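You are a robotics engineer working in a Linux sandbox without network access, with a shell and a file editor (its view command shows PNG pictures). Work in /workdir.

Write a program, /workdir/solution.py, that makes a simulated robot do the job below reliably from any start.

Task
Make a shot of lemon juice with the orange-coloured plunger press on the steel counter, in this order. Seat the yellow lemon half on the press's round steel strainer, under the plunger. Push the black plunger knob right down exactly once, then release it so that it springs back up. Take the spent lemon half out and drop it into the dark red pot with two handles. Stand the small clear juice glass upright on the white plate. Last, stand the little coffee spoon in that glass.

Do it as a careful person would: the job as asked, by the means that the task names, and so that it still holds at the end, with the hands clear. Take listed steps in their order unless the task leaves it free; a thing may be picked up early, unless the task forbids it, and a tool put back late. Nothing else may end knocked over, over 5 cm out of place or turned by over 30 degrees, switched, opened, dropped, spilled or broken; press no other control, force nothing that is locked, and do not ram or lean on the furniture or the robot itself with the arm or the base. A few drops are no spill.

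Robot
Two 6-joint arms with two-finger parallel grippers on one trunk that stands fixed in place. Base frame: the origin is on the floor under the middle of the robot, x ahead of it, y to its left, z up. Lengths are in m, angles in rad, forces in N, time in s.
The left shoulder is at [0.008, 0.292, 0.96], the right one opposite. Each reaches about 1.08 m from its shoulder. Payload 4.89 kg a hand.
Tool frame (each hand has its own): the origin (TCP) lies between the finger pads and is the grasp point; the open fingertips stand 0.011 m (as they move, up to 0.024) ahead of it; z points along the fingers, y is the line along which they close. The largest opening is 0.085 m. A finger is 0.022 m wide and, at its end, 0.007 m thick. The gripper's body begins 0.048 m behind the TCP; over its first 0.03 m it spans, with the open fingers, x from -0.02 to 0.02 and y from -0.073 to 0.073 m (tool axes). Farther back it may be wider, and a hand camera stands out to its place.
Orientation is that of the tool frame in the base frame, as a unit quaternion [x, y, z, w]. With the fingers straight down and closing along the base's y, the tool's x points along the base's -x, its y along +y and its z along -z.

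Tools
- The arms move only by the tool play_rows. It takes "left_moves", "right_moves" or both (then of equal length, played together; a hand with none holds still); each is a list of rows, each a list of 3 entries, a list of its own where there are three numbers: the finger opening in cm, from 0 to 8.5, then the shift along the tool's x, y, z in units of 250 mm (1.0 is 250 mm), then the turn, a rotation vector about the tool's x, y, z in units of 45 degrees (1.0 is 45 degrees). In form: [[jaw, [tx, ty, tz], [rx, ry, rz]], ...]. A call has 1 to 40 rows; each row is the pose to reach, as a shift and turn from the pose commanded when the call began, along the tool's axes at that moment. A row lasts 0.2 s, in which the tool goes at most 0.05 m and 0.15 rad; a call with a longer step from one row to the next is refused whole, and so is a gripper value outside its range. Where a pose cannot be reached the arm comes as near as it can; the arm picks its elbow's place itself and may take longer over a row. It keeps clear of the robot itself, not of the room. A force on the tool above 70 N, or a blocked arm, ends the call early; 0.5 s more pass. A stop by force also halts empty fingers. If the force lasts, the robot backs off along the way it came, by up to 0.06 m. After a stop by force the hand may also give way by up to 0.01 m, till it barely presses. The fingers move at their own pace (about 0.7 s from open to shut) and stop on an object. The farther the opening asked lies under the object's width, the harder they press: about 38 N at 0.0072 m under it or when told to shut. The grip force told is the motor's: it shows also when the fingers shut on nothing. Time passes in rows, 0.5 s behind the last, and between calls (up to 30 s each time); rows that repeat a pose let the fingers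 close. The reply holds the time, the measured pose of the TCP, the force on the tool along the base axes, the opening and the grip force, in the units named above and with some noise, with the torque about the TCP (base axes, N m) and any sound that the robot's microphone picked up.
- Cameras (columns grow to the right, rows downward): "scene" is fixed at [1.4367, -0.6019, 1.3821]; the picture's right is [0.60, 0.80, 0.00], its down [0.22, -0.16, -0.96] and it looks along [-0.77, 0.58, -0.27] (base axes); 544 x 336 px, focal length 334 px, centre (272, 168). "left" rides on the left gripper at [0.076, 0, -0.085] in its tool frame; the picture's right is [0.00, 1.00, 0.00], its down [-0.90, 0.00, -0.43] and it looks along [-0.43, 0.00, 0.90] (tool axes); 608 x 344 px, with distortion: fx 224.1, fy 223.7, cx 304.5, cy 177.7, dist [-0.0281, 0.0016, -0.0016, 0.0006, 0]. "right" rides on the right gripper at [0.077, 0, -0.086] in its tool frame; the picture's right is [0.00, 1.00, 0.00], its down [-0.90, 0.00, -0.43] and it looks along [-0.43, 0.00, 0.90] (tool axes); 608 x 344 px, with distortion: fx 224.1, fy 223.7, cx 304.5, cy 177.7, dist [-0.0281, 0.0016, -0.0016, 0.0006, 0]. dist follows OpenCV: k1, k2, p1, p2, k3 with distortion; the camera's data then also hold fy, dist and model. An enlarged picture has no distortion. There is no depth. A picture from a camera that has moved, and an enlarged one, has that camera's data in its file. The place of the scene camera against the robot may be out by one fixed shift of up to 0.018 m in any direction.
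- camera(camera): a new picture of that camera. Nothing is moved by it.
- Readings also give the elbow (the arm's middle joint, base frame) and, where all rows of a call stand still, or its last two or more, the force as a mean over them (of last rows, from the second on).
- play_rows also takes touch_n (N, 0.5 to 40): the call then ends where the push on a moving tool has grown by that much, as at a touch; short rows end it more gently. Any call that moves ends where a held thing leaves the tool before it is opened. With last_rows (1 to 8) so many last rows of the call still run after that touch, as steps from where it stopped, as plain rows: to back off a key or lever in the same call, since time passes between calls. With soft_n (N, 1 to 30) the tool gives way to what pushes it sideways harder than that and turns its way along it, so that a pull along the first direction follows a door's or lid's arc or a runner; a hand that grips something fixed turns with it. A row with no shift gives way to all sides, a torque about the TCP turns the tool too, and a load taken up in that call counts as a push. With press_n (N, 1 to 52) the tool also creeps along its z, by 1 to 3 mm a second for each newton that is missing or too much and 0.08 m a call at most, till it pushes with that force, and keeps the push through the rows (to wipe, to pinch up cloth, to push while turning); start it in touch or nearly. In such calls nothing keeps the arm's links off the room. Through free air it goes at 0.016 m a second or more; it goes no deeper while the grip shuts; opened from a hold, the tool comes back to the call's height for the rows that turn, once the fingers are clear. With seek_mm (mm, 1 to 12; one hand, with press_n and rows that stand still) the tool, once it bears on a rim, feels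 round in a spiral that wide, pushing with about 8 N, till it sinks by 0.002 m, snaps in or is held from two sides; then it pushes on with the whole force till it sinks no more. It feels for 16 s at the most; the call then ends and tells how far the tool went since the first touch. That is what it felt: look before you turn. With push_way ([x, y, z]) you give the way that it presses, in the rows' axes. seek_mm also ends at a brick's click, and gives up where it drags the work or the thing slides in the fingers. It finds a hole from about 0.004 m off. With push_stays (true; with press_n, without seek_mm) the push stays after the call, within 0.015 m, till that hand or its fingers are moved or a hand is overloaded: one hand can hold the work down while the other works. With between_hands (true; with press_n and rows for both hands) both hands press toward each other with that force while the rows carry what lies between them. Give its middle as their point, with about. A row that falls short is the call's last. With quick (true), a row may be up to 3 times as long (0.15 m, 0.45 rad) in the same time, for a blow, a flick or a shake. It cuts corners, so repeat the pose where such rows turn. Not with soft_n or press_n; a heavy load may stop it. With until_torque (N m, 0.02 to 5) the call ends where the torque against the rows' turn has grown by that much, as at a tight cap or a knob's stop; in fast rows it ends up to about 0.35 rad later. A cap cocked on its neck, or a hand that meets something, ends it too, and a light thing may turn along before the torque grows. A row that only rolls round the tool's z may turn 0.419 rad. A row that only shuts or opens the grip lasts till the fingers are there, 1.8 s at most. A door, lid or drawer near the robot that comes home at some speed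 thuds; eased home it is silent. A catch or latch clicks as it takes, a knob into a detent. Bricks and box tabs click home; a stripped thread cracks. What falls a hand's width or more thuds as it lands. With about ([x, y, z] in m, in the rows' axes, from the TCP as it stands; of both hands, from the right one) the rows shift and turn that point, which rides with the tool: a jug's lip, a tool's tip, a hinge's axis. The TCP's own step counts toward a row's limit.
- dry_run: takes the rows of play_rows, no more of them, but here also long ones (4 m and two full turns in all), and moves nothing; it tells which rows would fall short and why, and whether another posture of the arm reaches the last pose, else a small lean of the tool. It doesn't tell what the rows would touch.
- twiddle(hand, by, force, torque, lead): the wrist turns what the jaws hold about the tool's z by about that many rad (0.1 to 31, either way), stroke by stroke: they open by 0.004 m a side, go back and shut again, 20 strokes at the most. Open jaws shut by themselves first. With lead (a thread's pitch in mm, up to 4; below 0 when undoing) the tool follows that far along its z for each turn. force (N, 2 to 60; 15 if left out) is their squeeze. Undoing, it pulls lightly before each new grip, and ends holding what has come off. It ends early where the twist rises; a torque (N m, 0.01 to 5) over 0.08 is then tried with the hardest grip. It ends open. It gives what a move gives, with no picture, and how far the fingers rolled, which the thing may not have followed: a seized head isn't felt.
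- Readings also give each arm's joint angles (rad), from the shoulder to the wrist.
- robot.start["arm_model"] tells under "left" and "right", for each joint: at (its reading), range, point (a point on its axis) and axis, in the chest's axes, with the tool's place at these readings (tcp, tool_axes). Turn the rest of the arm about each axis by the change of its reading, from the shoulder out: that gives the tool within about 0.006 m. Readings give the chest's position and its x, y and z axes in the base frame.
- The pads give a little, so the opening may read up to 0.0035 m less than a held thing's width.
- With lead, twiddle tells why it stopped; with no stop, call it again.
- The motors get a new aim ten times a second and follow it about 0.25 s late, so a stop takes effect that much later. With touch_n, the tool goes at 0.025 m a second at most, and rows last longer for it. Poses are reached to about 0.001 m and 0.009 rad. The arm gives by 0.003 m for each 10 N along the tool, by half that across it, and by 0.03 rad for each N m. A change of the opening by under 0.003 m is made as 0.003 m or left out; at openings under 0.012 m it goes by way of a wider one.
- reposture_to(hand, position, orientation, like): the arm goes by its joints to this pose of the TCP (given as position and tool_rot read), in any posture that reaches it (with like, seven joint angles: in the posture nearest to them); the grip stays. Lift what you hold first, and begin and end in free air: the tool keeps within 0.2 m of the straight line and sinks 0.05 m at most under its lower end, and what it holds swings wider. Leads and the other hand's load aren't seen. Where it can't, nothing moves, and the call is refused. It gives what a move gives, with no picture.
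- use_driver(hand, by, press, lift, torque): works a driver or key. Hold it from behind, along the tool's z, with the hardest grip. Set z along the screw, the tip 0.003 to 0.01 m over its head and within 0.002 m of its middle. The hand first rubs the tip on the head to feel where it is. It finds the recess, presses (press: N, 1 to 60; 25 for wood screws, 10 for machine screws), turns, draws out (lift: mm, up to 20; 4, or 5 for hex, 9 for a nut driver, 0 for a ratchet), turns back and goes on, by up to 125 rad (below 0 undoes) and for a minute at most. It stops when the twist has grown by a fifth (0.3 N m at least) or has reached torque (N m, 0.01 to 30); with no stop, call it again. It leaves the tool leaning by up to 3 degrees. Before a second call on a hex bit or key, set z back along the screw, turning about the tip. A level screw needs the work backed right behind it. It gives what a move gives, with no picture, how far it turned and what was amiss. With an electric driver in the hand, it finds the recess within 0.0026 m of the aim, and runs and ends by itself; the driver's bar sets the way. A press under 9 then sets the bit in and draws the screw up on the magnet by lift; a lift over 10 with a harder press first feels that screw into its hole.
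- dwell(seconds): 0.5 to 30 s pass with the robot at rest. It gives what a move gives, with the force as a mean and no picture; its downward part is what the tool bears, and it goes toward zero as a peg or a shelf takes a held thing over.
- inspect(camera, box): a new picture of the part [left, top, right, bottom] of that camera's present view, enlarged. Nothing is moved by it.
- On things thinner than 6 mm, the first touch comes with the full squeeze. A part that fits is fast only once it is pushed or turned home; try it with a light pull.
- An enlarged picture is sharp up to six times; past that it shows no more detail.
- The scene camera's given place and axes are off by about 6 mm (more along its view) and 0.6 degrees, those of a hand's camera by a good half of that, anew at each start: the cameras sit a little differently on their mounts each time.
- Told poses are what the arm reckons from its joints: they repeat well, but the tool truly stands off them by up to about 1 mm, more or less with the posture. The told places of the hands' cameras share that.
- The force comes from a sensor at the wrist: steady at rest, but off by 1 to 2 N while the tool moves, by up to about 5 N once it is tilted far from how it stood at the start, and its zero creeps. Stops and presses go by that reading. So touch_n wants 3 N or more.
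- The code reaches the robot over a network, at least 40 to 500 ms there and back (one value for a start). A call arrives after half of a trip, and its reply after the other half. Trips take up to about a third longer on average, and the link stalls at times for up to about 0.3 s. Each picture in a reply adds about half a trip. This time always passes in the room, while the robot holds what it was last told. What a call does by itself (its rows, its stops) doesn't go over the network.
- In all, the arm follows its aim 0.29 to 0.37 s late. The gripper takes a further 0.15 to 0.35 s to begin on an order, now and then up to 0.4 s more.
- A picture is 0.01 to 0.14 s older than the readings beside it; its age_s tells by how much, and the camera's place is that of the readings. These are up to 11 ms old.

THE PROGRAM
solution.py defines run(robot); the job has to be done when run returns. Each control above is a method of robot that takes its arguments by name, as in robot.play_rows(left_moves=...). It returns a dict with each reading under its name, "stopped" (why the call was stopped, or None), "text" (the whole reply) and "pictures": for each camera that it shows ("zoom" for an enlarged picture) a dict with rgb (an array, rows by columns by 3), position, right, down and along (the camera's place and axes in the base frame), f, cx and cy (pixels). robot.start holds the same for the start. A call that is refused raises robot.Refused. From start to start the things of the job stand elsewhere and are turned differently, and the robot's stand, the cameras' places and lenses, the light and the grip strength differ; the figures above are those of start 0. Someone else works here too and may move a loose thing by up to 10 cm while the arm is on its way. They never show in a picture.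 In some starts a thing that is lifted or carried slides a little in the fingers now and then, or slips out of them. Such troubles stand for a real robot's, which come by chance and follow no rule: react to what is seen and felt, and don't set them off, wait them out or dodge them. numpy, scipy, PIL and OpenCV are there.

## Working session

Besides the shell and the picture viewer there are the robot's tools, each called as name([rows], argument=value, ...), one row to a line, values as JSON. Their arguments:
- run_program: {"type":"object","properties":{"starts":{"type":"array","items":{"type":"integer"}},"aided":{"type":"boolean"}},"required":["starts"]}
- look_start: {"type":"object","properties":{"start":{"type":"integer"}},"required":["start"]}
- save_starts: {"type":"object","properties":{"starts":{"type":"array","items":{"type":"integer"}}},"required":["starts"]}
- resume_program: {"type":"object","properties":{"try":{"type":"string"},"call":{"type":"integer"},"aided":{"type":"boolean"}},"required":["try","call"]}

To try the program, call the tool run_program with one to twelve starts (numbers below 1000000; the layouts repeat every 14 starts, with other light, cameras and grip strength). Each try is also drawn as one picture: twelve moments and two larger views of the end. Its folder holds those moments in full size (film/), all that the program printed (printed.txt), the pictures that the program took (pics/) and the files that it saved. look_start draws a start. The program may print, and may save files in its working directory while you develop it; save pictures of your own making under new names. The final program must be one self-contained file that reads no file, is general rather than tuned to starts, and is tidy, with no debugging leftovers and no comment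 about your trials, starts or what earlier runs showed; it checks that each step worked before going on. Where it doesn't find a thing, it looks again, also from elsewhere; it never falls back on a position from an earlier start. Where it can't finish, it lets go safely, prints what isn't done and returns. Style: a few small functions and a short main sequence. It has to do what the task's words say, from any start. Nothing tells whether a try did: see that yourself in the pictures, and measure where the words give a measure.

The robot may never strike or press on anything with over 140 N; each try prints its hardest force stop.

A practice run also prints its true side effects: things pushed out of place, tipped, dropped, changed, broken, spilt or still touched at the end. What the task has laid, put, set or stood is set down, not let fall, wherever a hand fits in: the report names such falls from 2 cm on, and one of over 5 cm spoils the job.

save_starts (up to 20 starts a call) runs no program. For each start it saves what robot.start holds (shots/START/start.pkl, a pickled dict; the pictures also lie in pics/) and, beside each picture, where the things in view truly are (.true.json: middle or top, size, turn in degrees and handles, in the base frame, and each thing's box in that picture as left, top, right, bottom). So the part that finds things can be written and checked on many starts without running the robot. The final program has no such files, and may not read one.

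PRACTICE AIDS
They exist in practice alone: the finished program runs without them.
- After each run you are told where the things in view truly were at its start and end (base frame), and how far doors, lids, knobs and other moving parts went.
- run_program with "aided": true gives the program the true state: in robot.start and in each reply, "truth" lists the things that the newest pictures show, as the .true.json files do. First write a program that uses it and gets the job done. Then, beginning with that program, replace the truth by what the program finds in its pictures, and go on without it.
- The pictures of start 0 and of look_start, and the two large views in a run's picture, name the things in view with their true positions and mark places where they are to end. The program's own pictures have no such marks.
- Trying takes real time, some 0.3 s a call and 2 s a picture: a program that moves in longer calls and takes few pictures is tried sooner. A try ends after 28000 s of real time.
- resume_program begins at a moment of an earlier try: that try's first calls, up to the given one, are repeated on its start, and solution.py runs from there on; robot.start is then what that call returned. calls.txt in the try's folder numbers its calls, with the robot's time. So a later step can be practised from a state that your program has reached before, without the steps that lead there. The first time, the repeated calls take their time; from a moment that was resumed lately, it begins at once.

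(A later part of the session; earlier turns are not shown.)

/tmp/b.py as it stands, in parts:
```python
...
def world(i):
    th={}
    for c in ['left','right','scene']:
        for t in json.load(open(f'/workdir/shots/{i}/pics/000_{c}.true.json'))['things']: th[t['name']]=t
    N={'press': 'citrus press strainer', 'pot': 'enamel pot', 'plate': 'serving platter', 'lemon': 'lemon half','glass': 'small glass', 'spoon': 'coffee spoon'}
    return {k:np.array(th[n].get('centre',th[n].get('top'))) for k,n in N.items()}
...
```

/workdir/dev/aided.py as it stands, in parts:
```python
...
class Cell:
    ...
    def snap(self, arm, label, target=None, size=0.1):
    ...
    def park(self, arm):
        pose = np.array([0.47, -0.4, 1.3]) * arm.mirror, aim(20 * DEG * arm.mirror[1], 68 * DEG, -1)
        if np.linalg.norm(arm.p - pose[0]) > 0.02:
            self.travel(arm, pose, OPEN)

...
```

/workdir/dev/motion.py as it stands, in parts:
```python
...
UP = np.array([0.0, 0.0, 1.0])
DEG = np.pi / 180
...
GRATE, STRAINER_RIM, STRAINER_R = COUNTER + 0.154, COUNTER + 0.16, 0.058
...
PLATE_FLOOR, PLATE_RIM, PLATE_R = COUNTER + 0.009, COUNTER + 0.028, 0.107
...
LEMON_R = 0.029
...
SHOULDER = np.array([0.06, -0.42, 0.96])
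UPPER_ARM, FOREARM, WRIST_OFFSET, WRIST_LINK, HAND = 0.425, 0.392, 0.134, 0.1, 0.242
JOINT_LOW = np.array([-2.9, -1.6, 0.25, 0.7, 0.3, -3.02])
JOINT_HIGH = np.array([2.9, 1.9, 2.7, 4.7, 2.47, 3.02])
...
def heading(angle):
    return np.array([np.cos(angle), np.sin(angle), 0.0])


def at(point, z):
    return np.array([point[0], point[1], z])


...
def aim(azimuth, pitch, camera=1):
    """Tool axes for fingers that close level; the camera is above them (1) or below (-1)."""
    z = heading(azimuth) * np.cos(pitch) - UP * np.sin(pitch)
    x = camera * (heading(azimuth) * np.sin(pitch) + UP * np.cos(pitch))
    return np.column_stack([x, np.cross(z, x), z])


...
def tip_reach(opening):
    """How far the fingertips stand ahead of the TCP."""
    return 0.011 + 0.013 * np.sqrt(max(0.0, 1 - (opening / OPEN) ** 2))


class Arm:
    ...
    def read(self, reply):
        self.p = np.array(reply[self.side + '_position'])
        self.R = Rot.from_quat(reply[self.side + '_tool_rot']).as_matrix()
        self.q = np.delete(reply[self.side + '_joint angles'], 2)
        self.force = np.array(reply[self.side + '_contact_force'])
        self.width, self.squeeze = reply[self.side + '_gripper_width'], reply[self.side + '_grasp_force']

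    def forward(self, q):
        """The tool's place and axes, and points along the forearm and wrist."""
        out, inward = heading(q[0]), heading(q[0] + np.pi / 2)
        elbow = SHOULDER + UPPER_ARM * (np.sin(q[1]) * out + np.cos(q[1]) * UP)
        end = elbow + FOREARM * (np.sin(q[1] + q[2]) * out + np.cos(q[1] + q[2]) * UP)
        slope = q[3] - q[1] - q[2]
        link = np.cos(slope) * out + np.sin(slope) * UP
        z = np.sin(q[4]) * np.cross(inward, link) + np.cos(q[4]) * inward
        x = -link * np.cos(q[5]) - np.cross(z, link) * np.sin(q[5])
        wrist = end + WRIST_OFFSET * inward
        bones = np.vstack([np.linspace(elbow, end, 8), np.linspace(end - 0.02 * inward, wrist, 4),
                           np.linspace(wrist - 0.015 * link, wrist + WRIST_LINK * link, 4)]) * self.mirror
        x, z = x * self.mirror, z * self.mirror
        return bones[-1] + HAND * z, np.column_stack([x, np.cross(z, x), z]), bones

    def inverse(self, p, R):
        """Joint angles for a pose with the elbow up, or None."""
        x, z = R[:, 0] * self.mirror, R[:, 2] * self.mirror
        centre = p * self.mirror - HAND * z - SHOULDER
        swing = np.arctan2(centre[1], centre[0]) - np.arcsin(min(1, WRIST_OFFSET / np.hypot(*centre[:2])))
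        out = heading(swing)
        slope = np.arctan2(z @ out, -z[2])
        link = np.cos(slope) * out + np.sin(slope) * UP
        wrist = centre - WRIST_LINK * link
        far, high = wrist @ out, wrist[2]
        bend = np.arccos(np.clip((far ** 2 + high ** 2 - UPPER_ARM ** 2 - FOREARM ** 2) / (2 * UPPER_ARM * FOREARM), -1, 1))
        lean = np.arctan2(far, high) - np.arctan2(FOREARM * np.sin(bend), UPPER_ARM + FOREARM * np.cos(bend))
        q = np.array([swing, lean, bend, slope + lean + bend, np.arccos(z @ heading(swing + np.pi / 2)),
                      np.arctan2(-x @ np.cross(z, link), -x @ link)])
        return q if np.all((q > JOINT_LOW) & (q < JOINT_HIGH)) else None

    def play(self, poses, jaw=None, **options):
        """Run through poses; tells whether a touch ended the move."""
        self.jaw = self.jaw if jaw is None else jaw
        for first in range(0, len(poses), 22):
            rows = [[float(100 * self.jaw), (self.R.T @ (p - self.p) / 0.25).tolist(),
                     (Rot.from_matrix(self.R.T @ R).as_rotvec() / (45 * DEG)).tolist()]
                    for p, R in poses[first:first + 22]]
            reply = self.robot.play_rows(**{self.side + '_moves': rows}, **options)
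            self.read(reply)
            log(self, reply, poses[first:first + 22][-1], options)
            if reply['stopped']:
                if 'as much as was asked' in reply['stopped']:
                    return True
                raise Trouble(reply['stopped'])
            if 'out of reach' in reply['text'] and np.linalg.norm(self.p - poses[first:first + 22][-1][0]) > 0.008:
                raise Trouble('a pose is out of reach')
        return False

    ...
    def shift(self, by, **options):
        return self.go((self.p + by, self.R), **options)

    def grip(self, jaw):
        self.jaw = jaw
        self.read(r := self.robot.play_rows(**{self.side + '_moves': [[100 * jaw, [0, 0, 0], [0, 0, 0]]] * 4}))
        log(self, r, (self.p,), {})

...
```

View /tmp/m.png

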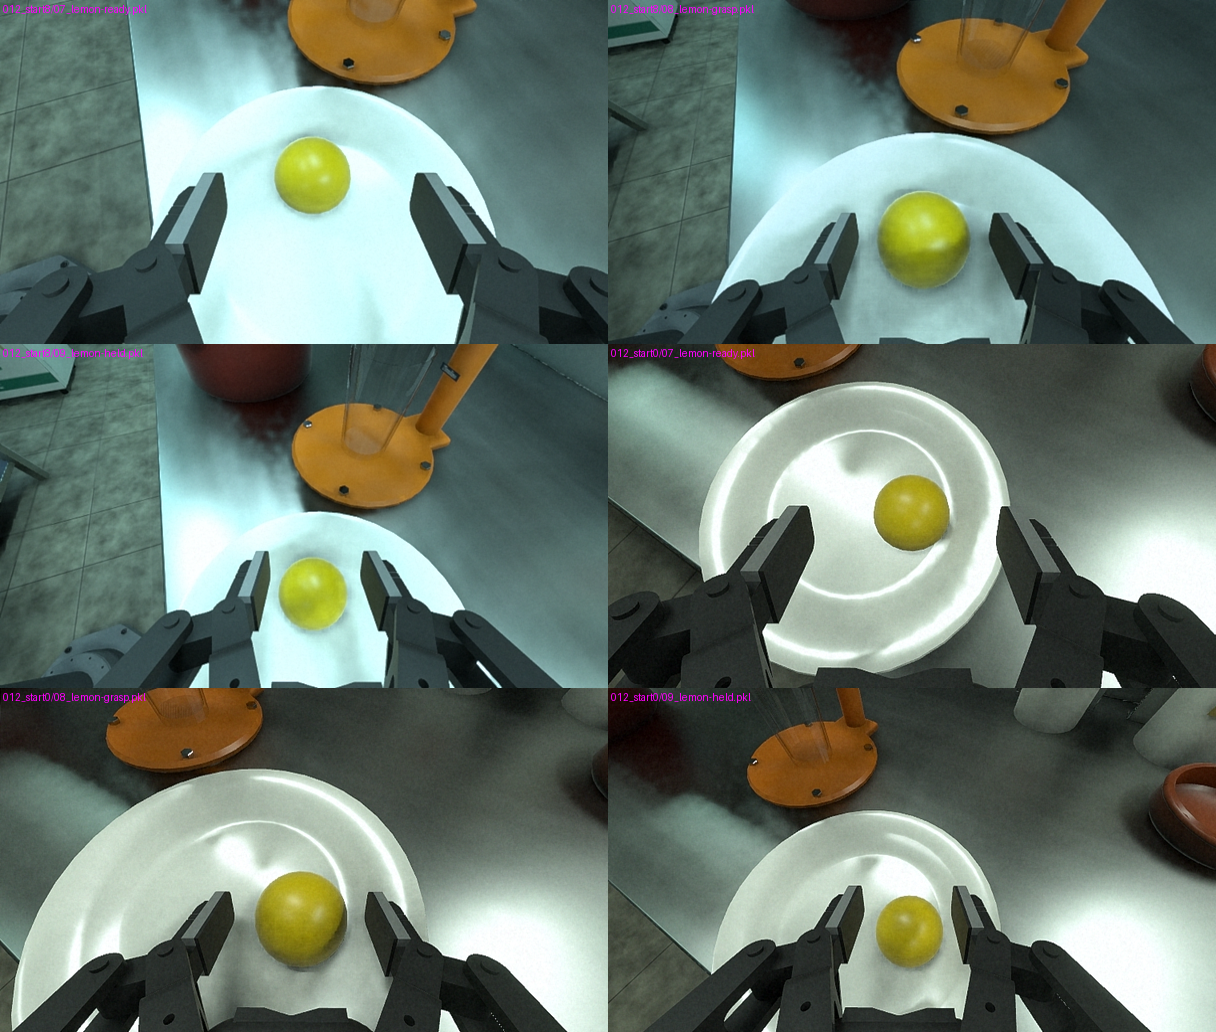

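```bash
cd /workdir && sed -n 34,46p runs/012_start0/calls.txt | cut -c1-200; python3 - <<'EOF'
import pickle
d=pickle.load(open('/workdir/runs/012_start0/08_lemon-grasp.pkl','rb'))
print(d['truth']['lemon half'], d['p'], d['R'])
d=pickle.load(open('/workdir/runs/012_start0/09_lemon-held.pkl','rb'))
print(d['truth']['lemon half'])
EOF
cut -c1-250 runs/007_start0/printed.txt | grep -A14 "== seat_lemon" | grep -v ^PIC
```

```text
34 72.3 s inspect
35 74.3 s play_rows
36 76.0 s play_rows
37 76.1 s inspect
38 78.9 s play_rows
39 79.0 s inspect
40 80.3 s play_rows
41 82.7 s play_rows
42 85.7 s play_rows
43 87.7 s play_rows
44 90.2 s play_rows
45 90.4 s inspect
46 95.7 s play_rows
{'name': 'lemon half', 'centre': [0.753, -0.188, 0.902], 'size': [0.058, 0.058, 0.027], 'yaw': -72.0, 'tilt': 0, 'foot_top_z': [0.889, 0.916]} [ 0.7465 -0.1921  0.9127] [[ 5.21205142e-01  5.06744203e-01  6.86698998e-01]
 [ 3.05861918e-01 -8.62096291e-01  4.04027811e-01]
 [ 7.96739410e-01 -5.46299919e-04 -6.04322773e-01]]
{'name': 'lemon half', 'centre': [0.754, -0.187, 0.902], 'size': [0.058, 0.058, 0.027], 'yaw': -72.0, 'tilt': 0, 'foot_top_z': [0.889, 0.916]}
```

```bash
cd /workdir && cut -c1-250 runs/012_start0/printed.txt | sed -n 1,60p; python3 - <<'EOF'
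import pickle,glob
for f in sorted(glob.glob('/workdir/runs/012_start0/*.pkl')):
    t=pickle.load(open(f,'rb'))['truth']; print(f[-24:], t['serving platter']['centre'], t['lemon half']['centre'], t['small glass']['centre'], t['small glass']['tilt'])
EOF
```

```text
travel 1 0.344
  t=5.2 left p=[0.4666 0.3668 1.305 ] err=[0.5 0.1 0.1] F=[-1.7  0.7  0.1] w=0.0853 g=0.1   
  t=6.5 left p=[0.4694 0.4001 1.2998] err=[-0.6  0.1 -0.2] F=[-1.8  0.7  0.4] w=0.0853 g=0.0   
  t=7.5 left p=[0.4702 0.3993 1.3001] err=[ 0.2 -0.7  0.1] F=[-1.8  0.9  0.1] w=0.0853 g=0.1   
PIC survey-left [('lemon ', [0.744, -0.206, 0.902], 0, None), ('citrus', [0.88, 0.04, 1.193], None, -0.0), ('small ', [0.923, 0.05, 0.942], 0, None), ('coffee', [0.716, -0.408, 0.885], 0, None)]
travel 1 0.439
  t=12.9 right p=[ 0.4643 -0.3234  1.3245] err=[-0.2 -0.5 -0.1] F=[0.6 0.3 0.1] w=0.0853 g=0.0   
  t=15.3 right p=[ 0.47   -0.4     1.3002] err=[-0.   0.   0.2] F=[ 1.2  1.3 -0.1] w=0.0853 g=0.0   
  t=16.3 right p=[ 0.4701 -0.3999  1.3   ] err=[0.1 0.1 0. ] F=[ 1.   1.  -0.1] w=0.0853 g=0.0   
PIC survey-right [('lemon ', [0.744, -0.206, 0.902], 0, None), ('citrus', [0.88, 0.04, 1.193], None, -0.0), ('small ', [0.923, 0.05, 0.942], 0, None), ('coffee', [0.716, -0.408, 0.885], 0, None)]
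== centre_glass
plan right 0.0238 az 0 pitch 55 [0.778 0.04  1.054]
travel 1 0.041
  t=21.7 right p=[ 0.7226 -0.2351  1.2056] err=[0.2 0.7 0.9] F=[ 1.1 -0.3  0.3] w=0.0853 g=0.0   
  t=25.7 right p=[0.7779 0.0401 1.0546] err=[-0.   0.1  0.9] F=[ 1.5 -0.3  0.6] w=0.0853 g=0.1   
  t=26.7 right p=[0.7779 0.0399 1.0537] err=[-0.  -0.1  0. ] F=[ 1.1 -0.5  0.6] w=0.0853 g=0.1   
PIC press-a [('lemon ', [0.744, -0.206, 0.902], 0, None), ('citrus', [0.88, 0.04, 1.193], None, -0.0), ('small ', [0.923, 0.05, 0.942], 0, None), ('coffee', [0.716, -0.408, 0.885], 0, None)]
plan right 0.024 az 50 pitch 55 [ 0.814 -0.038  1.054]
travel 1 0.027
  t=29.9 right p=[ 0.8144 -0.0381  1.0536] err=[ 0.   0.1 -0.1] F=[1.1 1.3 0.2] w=0.0853 g=0.1   
  t=30.8 right p=[ 0.8146 -0.038   1.0539] err=[0.2 0.2 0.2] F=[ 0.9  1.3 -0.1] w=0.0853 g=0.2   
PIC press-b [('lemon ', [0.744, -0.206, 0.902], 0, None), ('citrus', [0.88, 0.04, 1.193], None, -0.0), ('small ', [0.923, 0.05, 0.942], 0, None), ('coffee', [0.716, -0.408, 0.885], 0, None)]
plan right 0.0034 az 50 pitch 24 [0.87  0.029 0.962]
travel 2 0.031
  t=36.4 right p=[ 0.6564 -0.0645  1.2279] err=[-0.4 -1.5 -1. ] F=[2.  1.2 0. ] w=0.0803 g=0.0   
  t=41.6 right p=[ 0.6918 -0.056   1.2011] err=[-0.   1.   0.7] F=[1.5 1.4 0.9] w=0.0803 g=0.1   
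  t=46.0 right p=[ 0.8498 -0.038   0.9609] err=[0.7 0.1 0.9] F=[1.9 1.5 0.5] w=0.0803 g=0.0   
  t=47.0 right p=[ 0.8493 -0.0385  0.9599] err=[ 0.2 -0.4 -0.1] F=[1.6 2.  0.3] w=0.0803 g=0.1   
PIC glass-ready [('lemon ', [0.744, -0.206, 0.902], 0, None), ('citrus', [0.88, 0.04, 1.193], None, -0.0), ('small ', [0.923, 0.05, 0.942], 0, None), ('coffee', [0.716, -0.408, 0.885], 0, None)]
  t=48.3 right p=[ 0.8772 -0.0032  0.9594] err=[-0.5  0.1 -0.6] F=[1.5 1.9 0.7] w=0.0803 g=0.1   
  t=51.3 right p=[0.9132 0.0384 0.9603] err=[-0.2 -0.1  0.3] F=[1.  1.8 0.1] w=0.0803 g=0.1 {'touch_n': 5}  
  t=53.5 right p=[0.913  0.0386 0.9604] err=[0. 0. 0.] F=[1.7 1.5 0.5] w=0.0588 g=37.7   
  t=56.9 right p=[0.8712 0.0289 0.9613] err=[ 0.8  0.4 -0.7] F=[ 1.6  1.9 -1.1] w=0.0588 g=37.4 {'touch_n': 8}  
  t=58.2 right p=[0.8712 0.0291 0.9606] err=[0.  0.2 1.3] F=[1.8 1.7 0.6] w=0.0588 g=37.8 {'touch_n': 4}  
  t=60.4 right p=[0.8711 0.0289 0.9593] err=[0. 0. 0.] F=[1.5 1.9 0.2] w=0.0809 g=0.1   
  t=62.2 right p=[ 0.8065 -0.0478  0.9593] err=[-0.6  0.1  0. ] F=[1.5 1.3 0.1] w=0.0809 g=0.0   
PIC glass-centred [('lemon ', [0.753, -0.188, 0.902], 0, None), ('citrus', [0.88, 0.04, 1.193], None, -0.0), ('small ', [0.88, 0.041, 0.942], 0, None), ('coffee', [0.716, -0.408, 0.885], 0, None)]
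== seat_lemon
plan right 0.0126 az 30 pitch 37 [ 0.746 -0.192  0.912]
travel 1 0.035
  t=66.6 right p=[ 0.7125 -0.2123  0.9928] err=[ 0.9 -0.4  0.7] F=[1.4 1.4 0.9] w=0.0767 g=0.1   
  t=67.6 right p=[ 0.7112 -0.2122  0.9918] err=[-0.4 -0.3 -0.3] F=[1.6 1.5 0.7] w=0.0767 g=0.1   
PIC lemon-ready [('lemon ', [0.753, -0.188, 0.902], 0, None), ('citrus', [0.88, 0.04, 1.193], None, -0.0), ('small ', [0.88, 0.041, 0.942], 0, None), ('coffee', [0.716, -0.408, 0.885], 0, None)]
  t=69.0 right p=[ 0.7467 -0.1918  0.9469] err=[ 0.4  0.1 -0.2] F=[2.2 0.8 0.8] w=0.0767 g=0.1   
  t=72.1 right p=[ 0.7465 -0.1921  0.9127] err=[ 0.2 -0.2  0.6] F=[2.  1.1 0.7] w=0.0767 g=0.1 {'touch_n': 4}  
PIC lemon-grasp [('lemon ', [0.753, -0.188, 0.902], 0, None), ('citrus', [0.88, 0.04, 1.193], None, -0.0), ('small ', [0.88, 0.041, 0.942], 0, None), ('coffee', [0.716, -0.408, 0.885], 0, None)]
  t=74.3 right p=[ 0.7464 -0.192   0.9126] err=[0. 0. 0.] F=[2.3 1.2 1.1] w=0.0533 g=0.0  stopped in row 4 (right hand): the held thing left the tool; the commanded pose is now the measured one 
  t=76.0 right p=[ 0.7465 -0.192   0.9625] err=[ 0.1  0.  -0.1] F=[ 1.4  0.8 -0.8] w=0.0533 g=0.0   
PIC lemon-held [('lemon ', [0.754, -0.187, 0.902], 0, None), ('citrus', [0.88, 0.04, 1.193], None, -0.0), ('small ', [0.88, 0.041, 0.942], 0, None), ('coffee', [0.716, -0.408, 0.885], 0, None)]
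plan right 0.0112 az 40 pitch 31 [0.872 0.034 1.056]
  t=78.9 right p=[ 0.7848 -0.0395  1.0716] err=[-0.3  0.1 -0.4] F=[1.9 0.9 0.5] w=0.0533 g=0.2   
PIC strainer-front [('lemon ', [0.754, -0.187, 0.902], 0, None), ('citrus', [0.88, 0.04, 1.193], None, -0.0), ('small ', [0.88, 0.041, 0.942], 0, None), ('coffee', [0.716, -0.408, 0.885], 0, None)]
  t=80.3 right p=[0.8388 0.0057 1.0727] err=[0.1 0.4 0.7] F=[1.7 0.6 0.4] w=0.0533 g=0.0   
  t=82.7 right p=[0.8692 0.0303 1.0716] err=[-0.1 -0.8 -0.4] F=[1.7 0.6 0.3] w=0.0533 g=0.0 {'touch_n': 5}  
  t=85.7 right p=[0.8726 0.0341 1.0559] err=[ 0.2  0.5 -0.1] F=[1.9 1.7 0.1] w=0.0533 g=0.1 {'touch_n': 3}  
  t=87.7 right p=[0.8726 0.0341 1.0559] err=[0. 0. 0.] F=[2.3 1.3 0.1] w=0.0744 g=0.1   
  t=90.2 right p=[ 0.785  -0.0396  1.0718] err=[-0.1  0.  -0.2] F=[2.4 1.5 0.4] w=0.0744 g=0.0   
PIC seated [('lemon ', [0.754, -0.187, 0.902], 0, None), ('citrus', [0.88, 0.04, 1.193], None, -0.0), ('small ', [0.88, 0.041, 0.942], 0, None), ('coffee', [0.716, -0.408, 0.885], 0, None)]
== push_plunger
plan left 0.0156 az -40 pitch 15 [0.864 0.053 1.337]
tart0/01_survey-left.pkl [0.739, -0.167, 0.894] [0.744, -0.206, 0.902] [0.923, 0.05, 0.942] 0
art0/02_survey-right.pkl [0.739, -0.167, 0.894] [0.744, -0.206, 0.902] [0.923, 0.05, 0.942] 0
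12_start0/03_press-a.pkl [0.739, -0.167, 0.894] [0.744, -0.206, 0.902] [0.923, 0.05, 0.942] 0
12_start0/04_press-b.pkl [0.739, -0.167, 0.894] [0.744, -0.206, 0.902] [0.923, 0.05, 0.942] 0
tart0/05_glass-ready.pkl [0.739, -0.167, 0.894] [0.744, -0.206, 0.902] [0.923, 0.05, 0.942] 0
rt0/06_glass-centred.pkl [0.741, -0.15, 0.894] [0.753, -0.188, 0.902] [0.88, 0.041, 0.942] 0
tart0/07_lemon-ready.pkl [0.741, -0.15, 0.894] [0.753, -0.188, 0.902] [0.88, 0.041, 0.942] 0
tart0/08_lemon-grasp.pkl [0.741, -0.15, 0.894] [0.753, -0.188, 0.902] [0.88, 0.041, 0.942] 0
start0/09_lemon-held.pkl [0.741, -0.15, 0.894] [0.754, -0.187, 0.902] [0.88, 0.041, 0.942] 0
t0/10_strainer-front.pkl [0.741, -0.15, 0.894] [0.754, -0.187, 0.902] [0.88, 0.041, 0.942] 0
012_start0/11_seated.pkl [0.741, -0.15, 0.894] [0.754, -0.187, 0.902] [0.88, 0.041, 0.942] 0
art0/12_before-press.pkl [0.741, -0.15, 0.894] [0.754, -0.187, 0.902] [0.88, 0.041, 0.942] 0
12_start0/13_pressed.pkl [0.741, -0.15, 0.894] [0.754, -0.187, 0.902] [0.88, 0.041, 0.942] 0
2_start0/14_released.pkl [0.741, -0.15, 0.894] [0.754, -0.187, 0.902] [0.88, 0.041, 0.942] 0
tart0/15_spent-ready.pkl [0.741, -0.15, 0.894] [0.754, -0.187, 0.902] [0.88, 0.041, 0.942] 0
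tart0/16_spent-grasp.pkl [0.741, -0.15, 0.894] [0.754, -0.187, 0.902] [0.88, 0.041, 0.942] 0
start0/17_spent-held.pkl [0.741, -0.15, 0.894] [0.754, -0.187, 0.902] [0.88, 0.041, 0.942] 0
_start0/18_pot-above.pkl [0.741, -0.15, 0.894] [0.754, -0.187, 0.902] [0.88, 0.041, 0.942] 0
_start0/19_pot-after.pkl [0.741, -0.15, 0.894] [0.754, -0.187, 0.902] [0.88, 0.041, 0.942] 0
tart0/20_juice-ready.pkl [0.741, -0.15, 0.894] [0.754, -0.187, 0.902] [0.88, 0.041, 0.942] 0
start0/21_juice-held.pkl [0.741, -0.15, 0.894] [0.754, -0.187, 0.902] [0.773, 0.045, 0.942] 0
start0/22_juice-over.pkl [0.684, -0.249, 0.894] [0.68, -0.287, 0.902] [0.737, -0.151, 0.96] 14
012_start0/23_served.pkl [0.673, -0.252, 0.894] [0.713, -0.226, 0.902] [0.897, -0.166, 0.909] 88
start0/24_spoon-view.pkl [0.673, -0.252, 0.894] [0.713, -0.226, 0.902] [0.897, -0.166, 0.909] 88
tart0/25_spoon-ready.pkl [0.673, -0.252, 0.894] [0.713, -0.226, 0.902] [0.897, -0.166, 0.909] 88
tart0/26_spoon-grasp.pkl [0.673, -0.252, 0.894] [0.713, -0.226, 0.902] [0.897, -0.166, 0.909] 88
start0/27_spoon-held.pkl [0.673, -0.252, 0.894] [0.713, -0.226, 0.902] [0.897, -0.166, 0.909] 88
```

View /workdir/runs/012_start0/film.png

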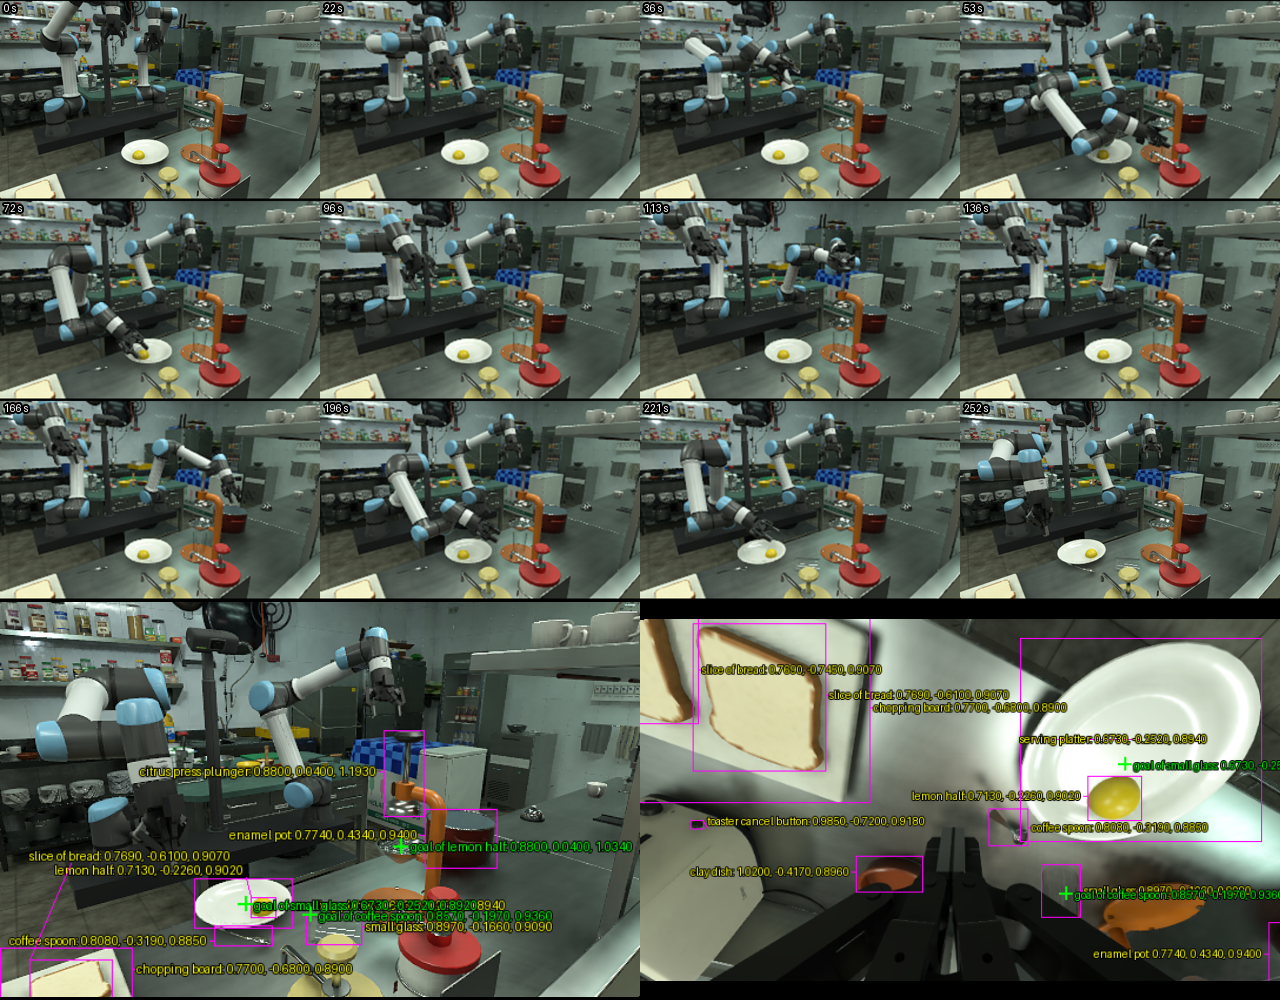

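```bash
cd /workdir && cat > /tmp/c.py <<'EOF'
import sys; sys.path.insert(0,'/tmp')
from b import *
def inv(arm,p,R,flip):
    x, z = R[:, 0] * arm.mirror, R[:, 2] * arm.mirror
    centre = p * arm.mirror - HAND * z - SHOULDER
    swing = np.arctan2(centre[1], centre[0]) - np.arcsin(min(1, WRIST_OFFSET / np.hypot(*centre[:2])))
    out = heading(swing)
    slope = np.arctan2(z @ out, -z[2]) - flip*np.pi
    link = np.cos(slope) * out + np.sin(slope) * UP
    wrist = centre - WRIST_LINK * link
    far, high = wrist @ out, wrist[2]
    bend = np.arccos(np.clip((far ** 2 + high ** 2 - UPPER_ARM ** 2 - FOREARM ** 2) / (2 * UPPER_ARM * FOREARM), -1, 1))
    lean = np.arctan2(far, high) - np.arctan2(FOREARM * np.sin(bend), UPPER_ARM + FOREARM * np.cos(bend))
    q = np.array([swing, lean, bend, slope + lean + bend, (1-2*flip)*np.arccos(z @ heading(swing + np.pi / 2)),
                  np.arctan2(-x @ np.cross(z, link), -x @ link)])
    return q if bend>0.25 and -1.1<q[3]<4.7 and 0.3<abs(q[4])<2.47 and abs(q[5])<3.02 else None
def pinch(base, azimuth, pitch, lift=0.002):
    R = aim(azimuth, pitch)
    return base + 0.002 * heading(azimuth) + lift * UP - R @ [-0.011, 0, tip_reach(2 * LEMON_R)], R
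def azs(arm,f,flip):
    a=[az for az in range(-70,71,5) if inv(arm,*f(az*DEG),flip) is not None]
    return f'{a[0]}..{a[-1]}' if a else '-'
for i in range(14):
    w=world(i); p=w['press']; print(i,'press',p[:2],'plate',w['plate'][:2],'pot',w['pot'][:2],'spoon',w['spoon'][:2])
    for arm in arms:
        print('   ',arm.side,'B: glass12',azs(arm,lambda a:(at(p,0.96)-0.008*heading(a),aim(a,12*DEG)),1),
          'plate12',azs(arm,lambda a:(at(w['plate'],0.96)-0.008*heading(a),aim(a,12*DEG)),1),
          'seat25',azs(arm,lambda a:pinch(at(p,GRATE),a,25*DEG),1),
          'lemon30',azs(arm,lambda a:pinch(at(w['lemon'],PLATE_FLOOR),a,30*DEG),1),
          'pot55',azs(arm,lambda a:(at(w['pot'],0.96),aim(a,55*DEG)),1))
EOF
python3 /tmp/c.py
```

```text
0 press [0.88 0.04] plate [ 0.739 -0.167] pot [0.774 0.434] spoon [ 0.716 -0.408]
    right B: glass12 -10..65 plate12 -25..65 seat25 10..45 lemon30 -40..70 pot55 -
    left B: glass12 -70..20 plate12 -70..5 seat25 -55..5 lemon30 -70..-10 pot55 -40..55
1 press [0.78 0.04] plate [ 0.796 -0.162] pot [0.698 0.429] spoon [ 0.721 -0.457]
    right B: glass12 -15..70 plate12 -25..65 seat25 -10..70 lemon30 -40..70 pot55 -
    left B: glass12 -70..20 plate12 -70..5 seat25 -70..25 lemon30 -70..-10 pot55 -45..65
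2 press [ 0.88 -0.06] plate [ 0.798 -0.27 ] pot [0.976 0.323] spoon [ 0.875 -0.478]
    right B: glass12 -25..70 plate12 -35..55 seat25 -10..55 lemon30 -45..65 pot55 -
    left B: glass12 -65..10 plate12 -60..-25 seat25 -40..-20 lemon30 - pot55 -
3 press [ 0.83 -0.01] plate [ 0.793 -0.209] pot [0.764 0.302] spoon [ 0.702 -0.476]
    right B: glass12 -20..70 plate12 -30..60 seat25 -10..65 lemon30 -40..70 pot55 -
    left B: glass12 -70..15 plate12 -70..-5 seat25 -65..10 lemon30 -55..-20 pot55 -50..45
4 press [0.83 0.19] plate [ 0.729 -0.081] pot [0.771 0.507] spoon [ 0.776 -0.296]
    right B: glass12 10..65 plate12 -20..70 seat25 - lemon30 -25..70 pot55 -
    left B: glass12 -65..30 plate12 -70..10 seat25 -65..35 lemon30 -70..20 pot55 -30..60
5 press [ 0.78 -0.06] plate [ 0.684 -0.248] pot [0.686 0.296] spoon [ 0.633 -0.498]
    right B: glass12 -20..70 plate12 -30..55 seat25 -25..70 lemon30 -40..70 pot55 -
    left B: glass12 -70..15 plate12 -70..0 seat25 -70..10 lemon30 -70..-5 pot55 -60..55
6 press [ 0.93 -0.11] plate [ 0.844 -0.388] pot [0.894 0.209] spoon [ 0.832 -0.577]
    right B: glass12 -25..60 plate12 -45..50 seat25 -5..40 lemon30 -55..55 pot55 -
    left B: glass12 -45..-15 plate12 - seat25 - lemon30 - pot55 -
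7 press [ 0.88 -0.06] plate [ 0.748 -0.258] pot [0.796 0.448] spoon [ 0.839 -0.545]
    right B: glass12 -25..70 plate12 -30..55 seat25 -10..55 lemon30 -40..70 pot55 -
    left B: glass12 -65..10 plate12 -70..-10 seat25 -40..-20 lemon30 -70..-15 pot55 -35..50
8 press [0.98 0.09] plate [ 0.856 -0.088] pot [0.898 0.327] spoon [ 0.846 -0.351]
    right B: glass12 - plate12 -25..70 seat25 - lemon30 -15..65 pot55 -
    left B: glass12 -50..10 plate12 -70..5 seat25 - lemon30 -55..0 pot55 -
9 press [0.83 0.04] plate [ 0.904 -0.146] pot [0.738 0.29 ] spoon [ 0.793 -0.361]
    right B: glass12 -15..70 plate12 -30..65 seat25 0..60 lemon30 -30..60 pot55 -
    left B: glass12 -70..20 plate12 -50..-20 seat25 -65..15 lemon30 - pot55 -55..45
10 press [ 0.93 -0.01] plate [ 0.982 -0.225] pot [0.866 0.32 ] spoon [ 0.894 -0.507]
    right B: glass12 -10..60 plate12 -30..50 seat25 - lemon30 - pot55 -
    left B: glass12 -55..5 plate12 - seat25 - lemon30 - pot55 -20..15
11 press [0.78 0.04] plate [ 0.656 -0.295] pot [0.742 0.428] spoon [ 0.585 -0.48 ]
    right B: glass12 -15..70 plate12 -35..50 seat25 -10..70 lemon30 -45..70 pot55 -
    left B: glass12 -70..20 plate12 -70..-5 seat25 -70..25 lemon30 -65..-30 pot55 -45..60
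12 press [0.93 0.09] plate [ 0.834 -0.154] pot [0.957 0.464] spoon [ 0.95  -0.474]
    right B: glass12 10..50 plate12 -25..65 seat25 - lemon30 -30..70 pot55 -
    left B: glass12 -60..20 plate12 -70..0 seat25 -40..0 lemon30 -55..-10 pot55 -
13 press [0.93 0.09] plate [ 0.844 -0.109] pot [0.956 0.396] spoon [ 0.901 -0.381]
    right B: glass12 10..50 plate12 -25..70 seat25 - lemon30 -35..70 pot55 -
    left B: glass12 -60..20 plate12 -70..5 seat25 -40..0 lemon30 -65..-5 pot55 -
```

```bash
cd /workdir && cat > dev/e3.py <<'EOF'

def run(robot):
    cell = Cell(robot)
    arm = cell.right
    arm.jaw = 0.076
    z0 = arm.p.copy()
    for jaw in (0.066, 0.062, 0.058, 0.055, 0.052, 0.049, 0.046, 0.043):
        arm.grip(jaw)
    cell.snap(arm, 'closed')
    arm.shift(0.03 * UP, step=0.01)
    cell.snap(arm, 'lifted')
    cell.snap(cell.left, 'side', arm.p, 0.06)
EOF
cat dev/motion.py dev/aided.py dev/e3.py > solution.py
```

```text
(no output)
```

resume_program(try="012_start0", call=34, aided=true)

```text
start 0: the program crashed; ended at 89 s after 11 calls; force stops 0; side effects: lemon half is still touched; picture: runs/013_start0/film.png
truly, at the start (base frame, m): lemon half middle [0.744, -0.206, 0.902], turned -83.0 degrees; citrus press strainer top [0.88, 0.04, 1.034], turned 90.0 degrees; citrus press plunger middle [0.88, 0.04, 1.193], slid to -0.0 (shut 0.0, open 0.086); enamel pot middle [0.774, 0.434, 0.94], turned -40.0 degrees; small glass middle [0.923, 0.05, 0.942], turned -157.0 degrees; serving platter middle [0.739, -0.167, 0.894], turned -83.0 degrees; coffee spoon middle [0.716, -0.408, 0.885], turned 67.0 degrees
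truly, at the end (base frame, m): lemon half middle [0.754, -0.186, 0.933], turned -72.0 degrees; citrus press strainer top [0.88, 0.04, 1.034], turned 90.0 degrees; citrus press plunger middle [0.88, 0.04, 1.193], slid to -0.0 (shut 0.0, open 0.086); enamel pot middle [0.774, 0.434, 0.94], turned -40.0 degrees; small glass middle [0.88, 0.041, 0.942], turned -156.0 degrees; serving platter middle [0.741, -0.15, 0.894], turned -72.0 degrees; coffee spoon middle [0.716, -0.408, 0.885], turned 67.0 degrees; clay dish middle [1.02, -0.417, 0.896], turned 90.0 degrees; napkin drawer middle [0.806, 0.109, 0.695], slid to 0.0 (shut 0.0, open 0.4); slice of bread middle [0.769, -0.61, 0.907]; brava sauce pump head middle [1.16, -0.2, 1.113], slid to -0.0 (shut 0.0, open 0.03)
truly, parts that move: citrus press plunger slides from 0 (shut) to 86 (open) mm: -0 at the start, -0 to -0 on the way, -0 at the end; brava sauce pump head slides from 0 (shut) to 30 (open) mm: -0 at the start, -0 to -0 on the way, -0 at the end; napkin drawer slides from 0 (shut) to 400 (open) mm: 0 at the start, 0 to 0 on the way, 0 at the end; dish cupboard left door turns from 0 (shut) to 105 (open) degrees: 0 at the start, 0 to 0 on the way, 0 at the end
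  t=74.1 right p=[ 0.7465 -0.1923  0.9127] err=[0. 0. 0.] F=[2.2 0.7 0.8] w=0.0668 g=0.1   
  t=76.1 right p=[ 0.7465 -0.1923  0.9127] err=[0. 0. 0.] F=[2.2 0.8 0.7] w=0.0629 g=0.0   
  t=77.9 right p=[ 0.7465 -0.1923  0.9127] err=[0. 0. 0.] F=[2.1 1.1 0.6] w=0.0588 g=0.1   
  t=79.5 right p=[ 0.7465 -0.1923  0.9127] err=[0. 0. 0.] F=[2.1 0.7 0.6] w=0.0556 g=0.0   
  t=81.0 right p=[ 0.7465 -0.1923  0.9127] err=[0. 0. 0.] F=[2.1 1.2 0.4] w=0.0533 g=4.9   
  t=83.0 right p=[ 0.7465 -0.1923  0.9126] err=[0. 0. 0.] F=[2.  0.9 0.8] w=0.052 g=12.8   
  t=85.0 right p=[ 0.7465 -0.1924  0.9125] err=[0. 0. 0.] F=[1.5 0.8 0.7] w=0.0512 g=19.6   
  t=87.4 right p=[ 0.7466 -0.1923  0.9123] err=[0. 0. 0.] F=[2.5 0.7 0.9] w=0.0484 g=19.5   
PIC closed [('lemon ', [0.754, -0.187, 0.902], 0, None), ('citrus', [0.88, 0.04, 1.193], None, -0.0), ('small ', [0.88, 0.041, 0.942], 0, None), ('coffee', [0.716, -0.408, 0.885], 0, None)]
  t=89.2 right p=[ 0.7463 -0.192   0.9428] err=[-0.3  0.3  0.5] F=[2.4 1.1 0. ] w=0.0484 g=19.9   
PIC lifted [('lemon ', [0.754, -0.186, 0.933], 0, None), ('citrus', [0.88, 0.04, 1.193], None, -0.0), ('small ', [0.88, 0.041, 0.942], 0, None), ('coffee', [0.716, -0.408, 0.885], 0, None)]
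Traceback (most recent call last):
  File "solution.py", line 554, in run
    cell.snap(cell.left, 'side', arm.p, 0.06)
    ~~~~~~~~~^^^^^^^^^^^^^^^^^^^^^^^^^^^^^^^^
  File "solution.py", line 257, in snap
    c = self.robot.start['pictures'][arm.side]
        ~~~~~~~~~~~~~~~~~~~~~~~~~~~~^^^^^^^^^^
KeyError: 'left'
```

```bash
cd /workdir && python3 - <<'EOF'
s=open('dev/motion.py').read()
old=s[s.index("    def inverse(self"):s.index("    def play(self")]
new='''    def inverse(self, p, R):
        """Joint angles for a pose with the elbow up, or None."""
        x, z = R[:, 0] * self.mirror, R[:, 2] * self.mirror
        centre = p * self.mirror - HAND * z - SHOULDER
        swing = np.arctan2(centre[1], centre[0]) - np.arcsin(min(1, WRIST_OFFSET / np.hypot(*centre[:2])))
        out = heading(swing)
        slope = np.arctan2(z @ out, -z[2]) - np.pi * self.overhand
        link = np.cos(slope) * out + np.sin(slope) * UP
        wrist = centre - WRIST_LINK * link
        far, high = wrist @ out, wrist[2]
        bend = np.arccos(np.clip((far ** 2 + high ** 2 - UPPER_ARM ** 2 - FOREARM ** 2) / (2 * UPPER_ARM * FOREARM), -1, 1))
        lean = np.arctan2(far, high) - np.arctan2(FOREARM * np.sin(bend), UPPER_ARM + FOREARM * np.cos(bend))
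        q = np.array([swing, lean, bend, slope + lean + bend, np.arccos(z @ heading(swing + np.pi / 2)),
                      np.arctan2(-x @ np.cross(z, link), -x @ link)])
        return q * [1, 1, 1, 1, 1 - 2 * self.overhand, 1] if np.all((q > JOINT_LOW) & (q < JOINT_HIGH)) else None

'''
s=s.replace(old,new).replace("0.25, 0.7, 0.3","0.25, -1.0, 0.3")
s=s.replace("        self.force = np","        self.overhand = self.q[4] < 0\n        self.force = np")
s=s.replace("np.linspace(wrist - 0.015 * link","np.linspace(wrist - 0.025 * link")
open('dev/motion.py','w').write(s)
EOF
cat > dev/e3.py <<'EOF'

def run(robot):
    cell = Cell(robot)
    for arm in (cell.right, cell.left):
        cell.park(arm)
    for arm in (cell.right, cell.left):
        home = arm.p, arm.R, arm.q
        arm.overhand = True
        p, R = np.array([0.5, -0.35, 1.3]) * arm.mirror, aim(15 * DEG * arm.mirror[1], 20 * DEG)
        q = arm.inverse(p, R)
        print(arm.q, q)
        for p, R, q in ((p, R, q), home):
            try:
                r = robot.reposture_to(hand=arm.side, position=p.tolist(), orientation=Rot.from_matrix(R).as_quat().tolist(), like=np.insert(q, 2, 0).tolist())
                arm.read(r)
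                print(r['text'][:700])
                print(arm.q, arm.forward(arm.q)[0] - arm.p)
            except robot.Refused as e:
                print('refused', e)
EOF
cat dev/motion.py dev/aided.py dev/e3.py > solution.py
```

```text
(no output)
```

run_program(starts=[1], aided=true)

```text
start 1: the program ran to its end; ended at 29 s after 10 calls; force stops 0; side effects: none; picture: runs/014_start1/film.png
truly, at the start (base frame, m): lemon half middle [0.759, -0.177, 0.902], turned -158.0 degrees; citrus press strainer top [0.78, 0.04, 1.034], turned 90.0 degrees; citrus press plunger middle [0.78, 0.04, 1.193], slid to -0.0 (shut 0.0, open 0.086); enamel pot middle [0.698, 0.429, 0.94], turned 82.0 degrees; small glass middle [0.78, 0.04, 0.942], turned -90.0 degrees; serving platter middle [0.796, -0.162, 0.894], turned -158.0 degrees; coffee spoon middle [0.721, -0.457, 0.885], turned 160.0 degrees
truly, at the end (base frame, m): lemon half middle [0.759, -0.177, 0.902], turned -158.0 degrees; citrus press strainer top [0.78, 0.04, 1.034], turned 90.0 degrees; citrus press plunger middle [0.78, 0.04, 1.193], slid to -0.0 (shut 0.0, open 0.086); enamel pot middle [0.698, 0.429, 0.94], turned 82.0 degrees; small glass middle [0.78, 0.04, 0.942], turned -90.0 degrees; serving platter middle [0.796, -0.162, 0.894], turned -158.0 degrees; coffee spoon middle [0.721, -0.457, 0.885], turned 160.0 degrees
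truly, parts that move: citrus press plunger slides from 0 (shut) to 86 (open) mm: -0 at the start, -0 to -0 on the way, -0 at the end
0010588]
t: 21.9
left_position: [0.4706, 0.3996, 1.2998]
left_tool_rot: [0.17, 0.967, -0.031, 0.188]
left_contact_force: [0.8, 0.3, 0.8]
left_ft_torque: [0.01, 0.13, -0.03]
left_gripper_width: 0.0851
left_grasp_force: 0.2
left_joint angles: [-0.456, -0.396, 0.0, 1.588, 1.466, 1.3, -0.768]
left_elbow: [-0.0841, 0.3411, 1.3519]
right_position: [0.4708, -0.4007, 1.301]
right_tool_rot: [-0.17, 0.968, 0.03, 0.184]
right_contact_force: [2.8, 0.9, -0.6]
right_ft_torque: [-0.13, 0.35, -0.01]
right_gripper_width: 0.0851
right_grasp_force: 0.0
right_joint angles: [-0.452, -0.391, 0.0, 1.58, 1.461, 1.307, -0.764]
right_elbow: [-0.0829, -0.3429, 1.3529]
chest position: [-0.0001, -0.0001, 0.9599]
chest axes: [[1.
[-0.452 -0.391  1.58   1.461  1.307 -0.764] [-6.40187549e-05  3.82115767e-04 -1.94337615e-04]
[-0.456 -0.396  1.588  1.466  1.3   -0.768] [-0.60221281 -0.36386032  1.64270428 -0.80280512 -0.77475397 -0.38094968]
t: 25.3
left_position: [0.4998, 0.3496, 1.3]
left_tool_rot: [0.813, -0.107, 0.567, 0.074]
left_contact_force: [2.2, 0.1, 3.8]
left_ft_torque: [0.15, 0.65, -0.11]
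left_gripper_width: 0.0851
left_grasp_force: 0.1
left_joint angles: [-0.6, -0.363, 0.0, 1.641, -0.808, -0.778, -0.384]
left_elbow: [-0.0598, 0.329, 1.3569]
right_position: [0.4706, -0.4004, 1.3008]
right_tool_rot: [-0.17, 0.968, 0.03, 0.184]
right_contact_force: [2.5, 0.3, -0.7]
right_ft_torque: [-0.04, 0.29, 0.04]
right_gripper_width: 0.0851
right_grasp_force: 0.1
right_joint angles: [-0.452, -0.391, 0.0, 1.58, 1.459, 1.307, -0.764]
right_elbow: [-0.0829, -0.3429, 1.3529]
chest position: [-0.0001, -0.0001, 0.9599]
chest axes: [[1.0
[-0.6   -0.363  1.641 -0.808 -0.778 -0.384] [-0.00027213 -0.00012285 -0.00025756]
t: 28.7
left_position: [0.4708, 0.4003, 1.2995]
left_tool_rot: [0.172, 0.966, -0.032, 0.188]
left_contact_force: [0.1, 0.6, 1.1]
left_ft_torque: [-0.06, 0.08, -0.04]
left_gripper_width: 0.0851
left_grasp_force: 0.2
left_joint angles: [-0.457, -0.396, 0.0, 1.59, 1.468, 1.299, -0.771]
left_elbow: [-0.0839, 0.3411, 1.352]
right_position: [0.4706, -0.4004, 1.3008]
right_tool_rot: [-0.17, 0.968, 0.03, 0.184]
right_contact_force: [2.2, 0.5, -0.3]
right_ft_torque: [-0.06, 0.29, 0.02]
right_gripper_width: 0.0851
right_grasp_force: 0.1
right_joint angles: [-0.452, -0.391, 0.0, 1.58, 1.459, 1.307, -0.764]
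right_elbow: [-0.0829, -0.3429, 1.3529]
chest position: [-0.0001, -0.0001, 0.9599]
chest axes: [[
[-0.457 -0.396  1.59   1.468  1.299 -0.771] [-2.58614230e-05 -3.57891544e-05 -5.18059505e-04]
```

```bash
cd /workdir && grep -v "^left_\|^right_\|^chest" runs/014_start1/printed.txt | cut -c1-260 | head -40
```

```text
travel 1 0.397
  t=5.1 right p=[ 0.4627 -0.35    1.3163] err=[0.4 0.1 0.2] F=[ 2.   0.3 -1. ] w=0.0851 g=0.1   
  t=6.8 right p=[ 0.4693 -0.3998  1.2995] err=[-0.7  0.2 -0.5] F=[ 2.4  1.3 -1.1] w=0.0851 g=0.1   
  t=7.6 right p=[ 0.4703 -0.4003  1.3009] err=[ 0.3 -0.3  0.9] F=[ 2.6  0.7 -1. ] w=0.0851 g=0.1   
travel 1 0.262
  t=12.7 left p=[0.466  0.3566 1.3072] err=[-0.5  0.5  0.4] F=[0.3 0.3 1. ] w=0.0851 g=0.0   
  t=14.2 left p=[0.4704 0.4    1.2995] err=[ 0.4  0.  -0.5] F=[0.5 0.4 0.8] w=0.0851 g=0.2   
  t=15.1 left p=[0.4706 0.3997 1.2998] err=[ 0.6 -0.3 -0.2] F=[0.5 0.5 1.1] w=0.0851 g=0.1   
[-0.456 -0.393  1.581  1.461  1.304 -0.766] [-0.60221281 -0.36386032  1.64270428 -0.80280512 -0.77475397 -0.38094968]
t: 18.5
[-0.604 -0.363  1.641 -0.806 -0.775 -0.387] [ 0.00020488 -0.00055461 -0.00010588]
t: 21.9
[-0.452 -0.391  1.58   1.461  1.307 -0.764] [-6.40187549e-05  3.82115767e-04 -1.94337615e-04]
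[-0.456 -0.396  1.588  1.466  1.3   -0.768] [-0.60221281 -0.36386032  1.64270428 -0.80280512 -0.77475397 -0.38094968]
t: 25.3
[-0.6   -0.363  1.641 -0.808 -0.778 -0.384] [-0.00027213 -0.00012285 -0.00025756]
t: 28.7
[-0.457 -0.396  1.59   1.468  1.299 -0.771] [-2.58614230e-05 -3.57891544e-05 -5.18059505e-04]
```

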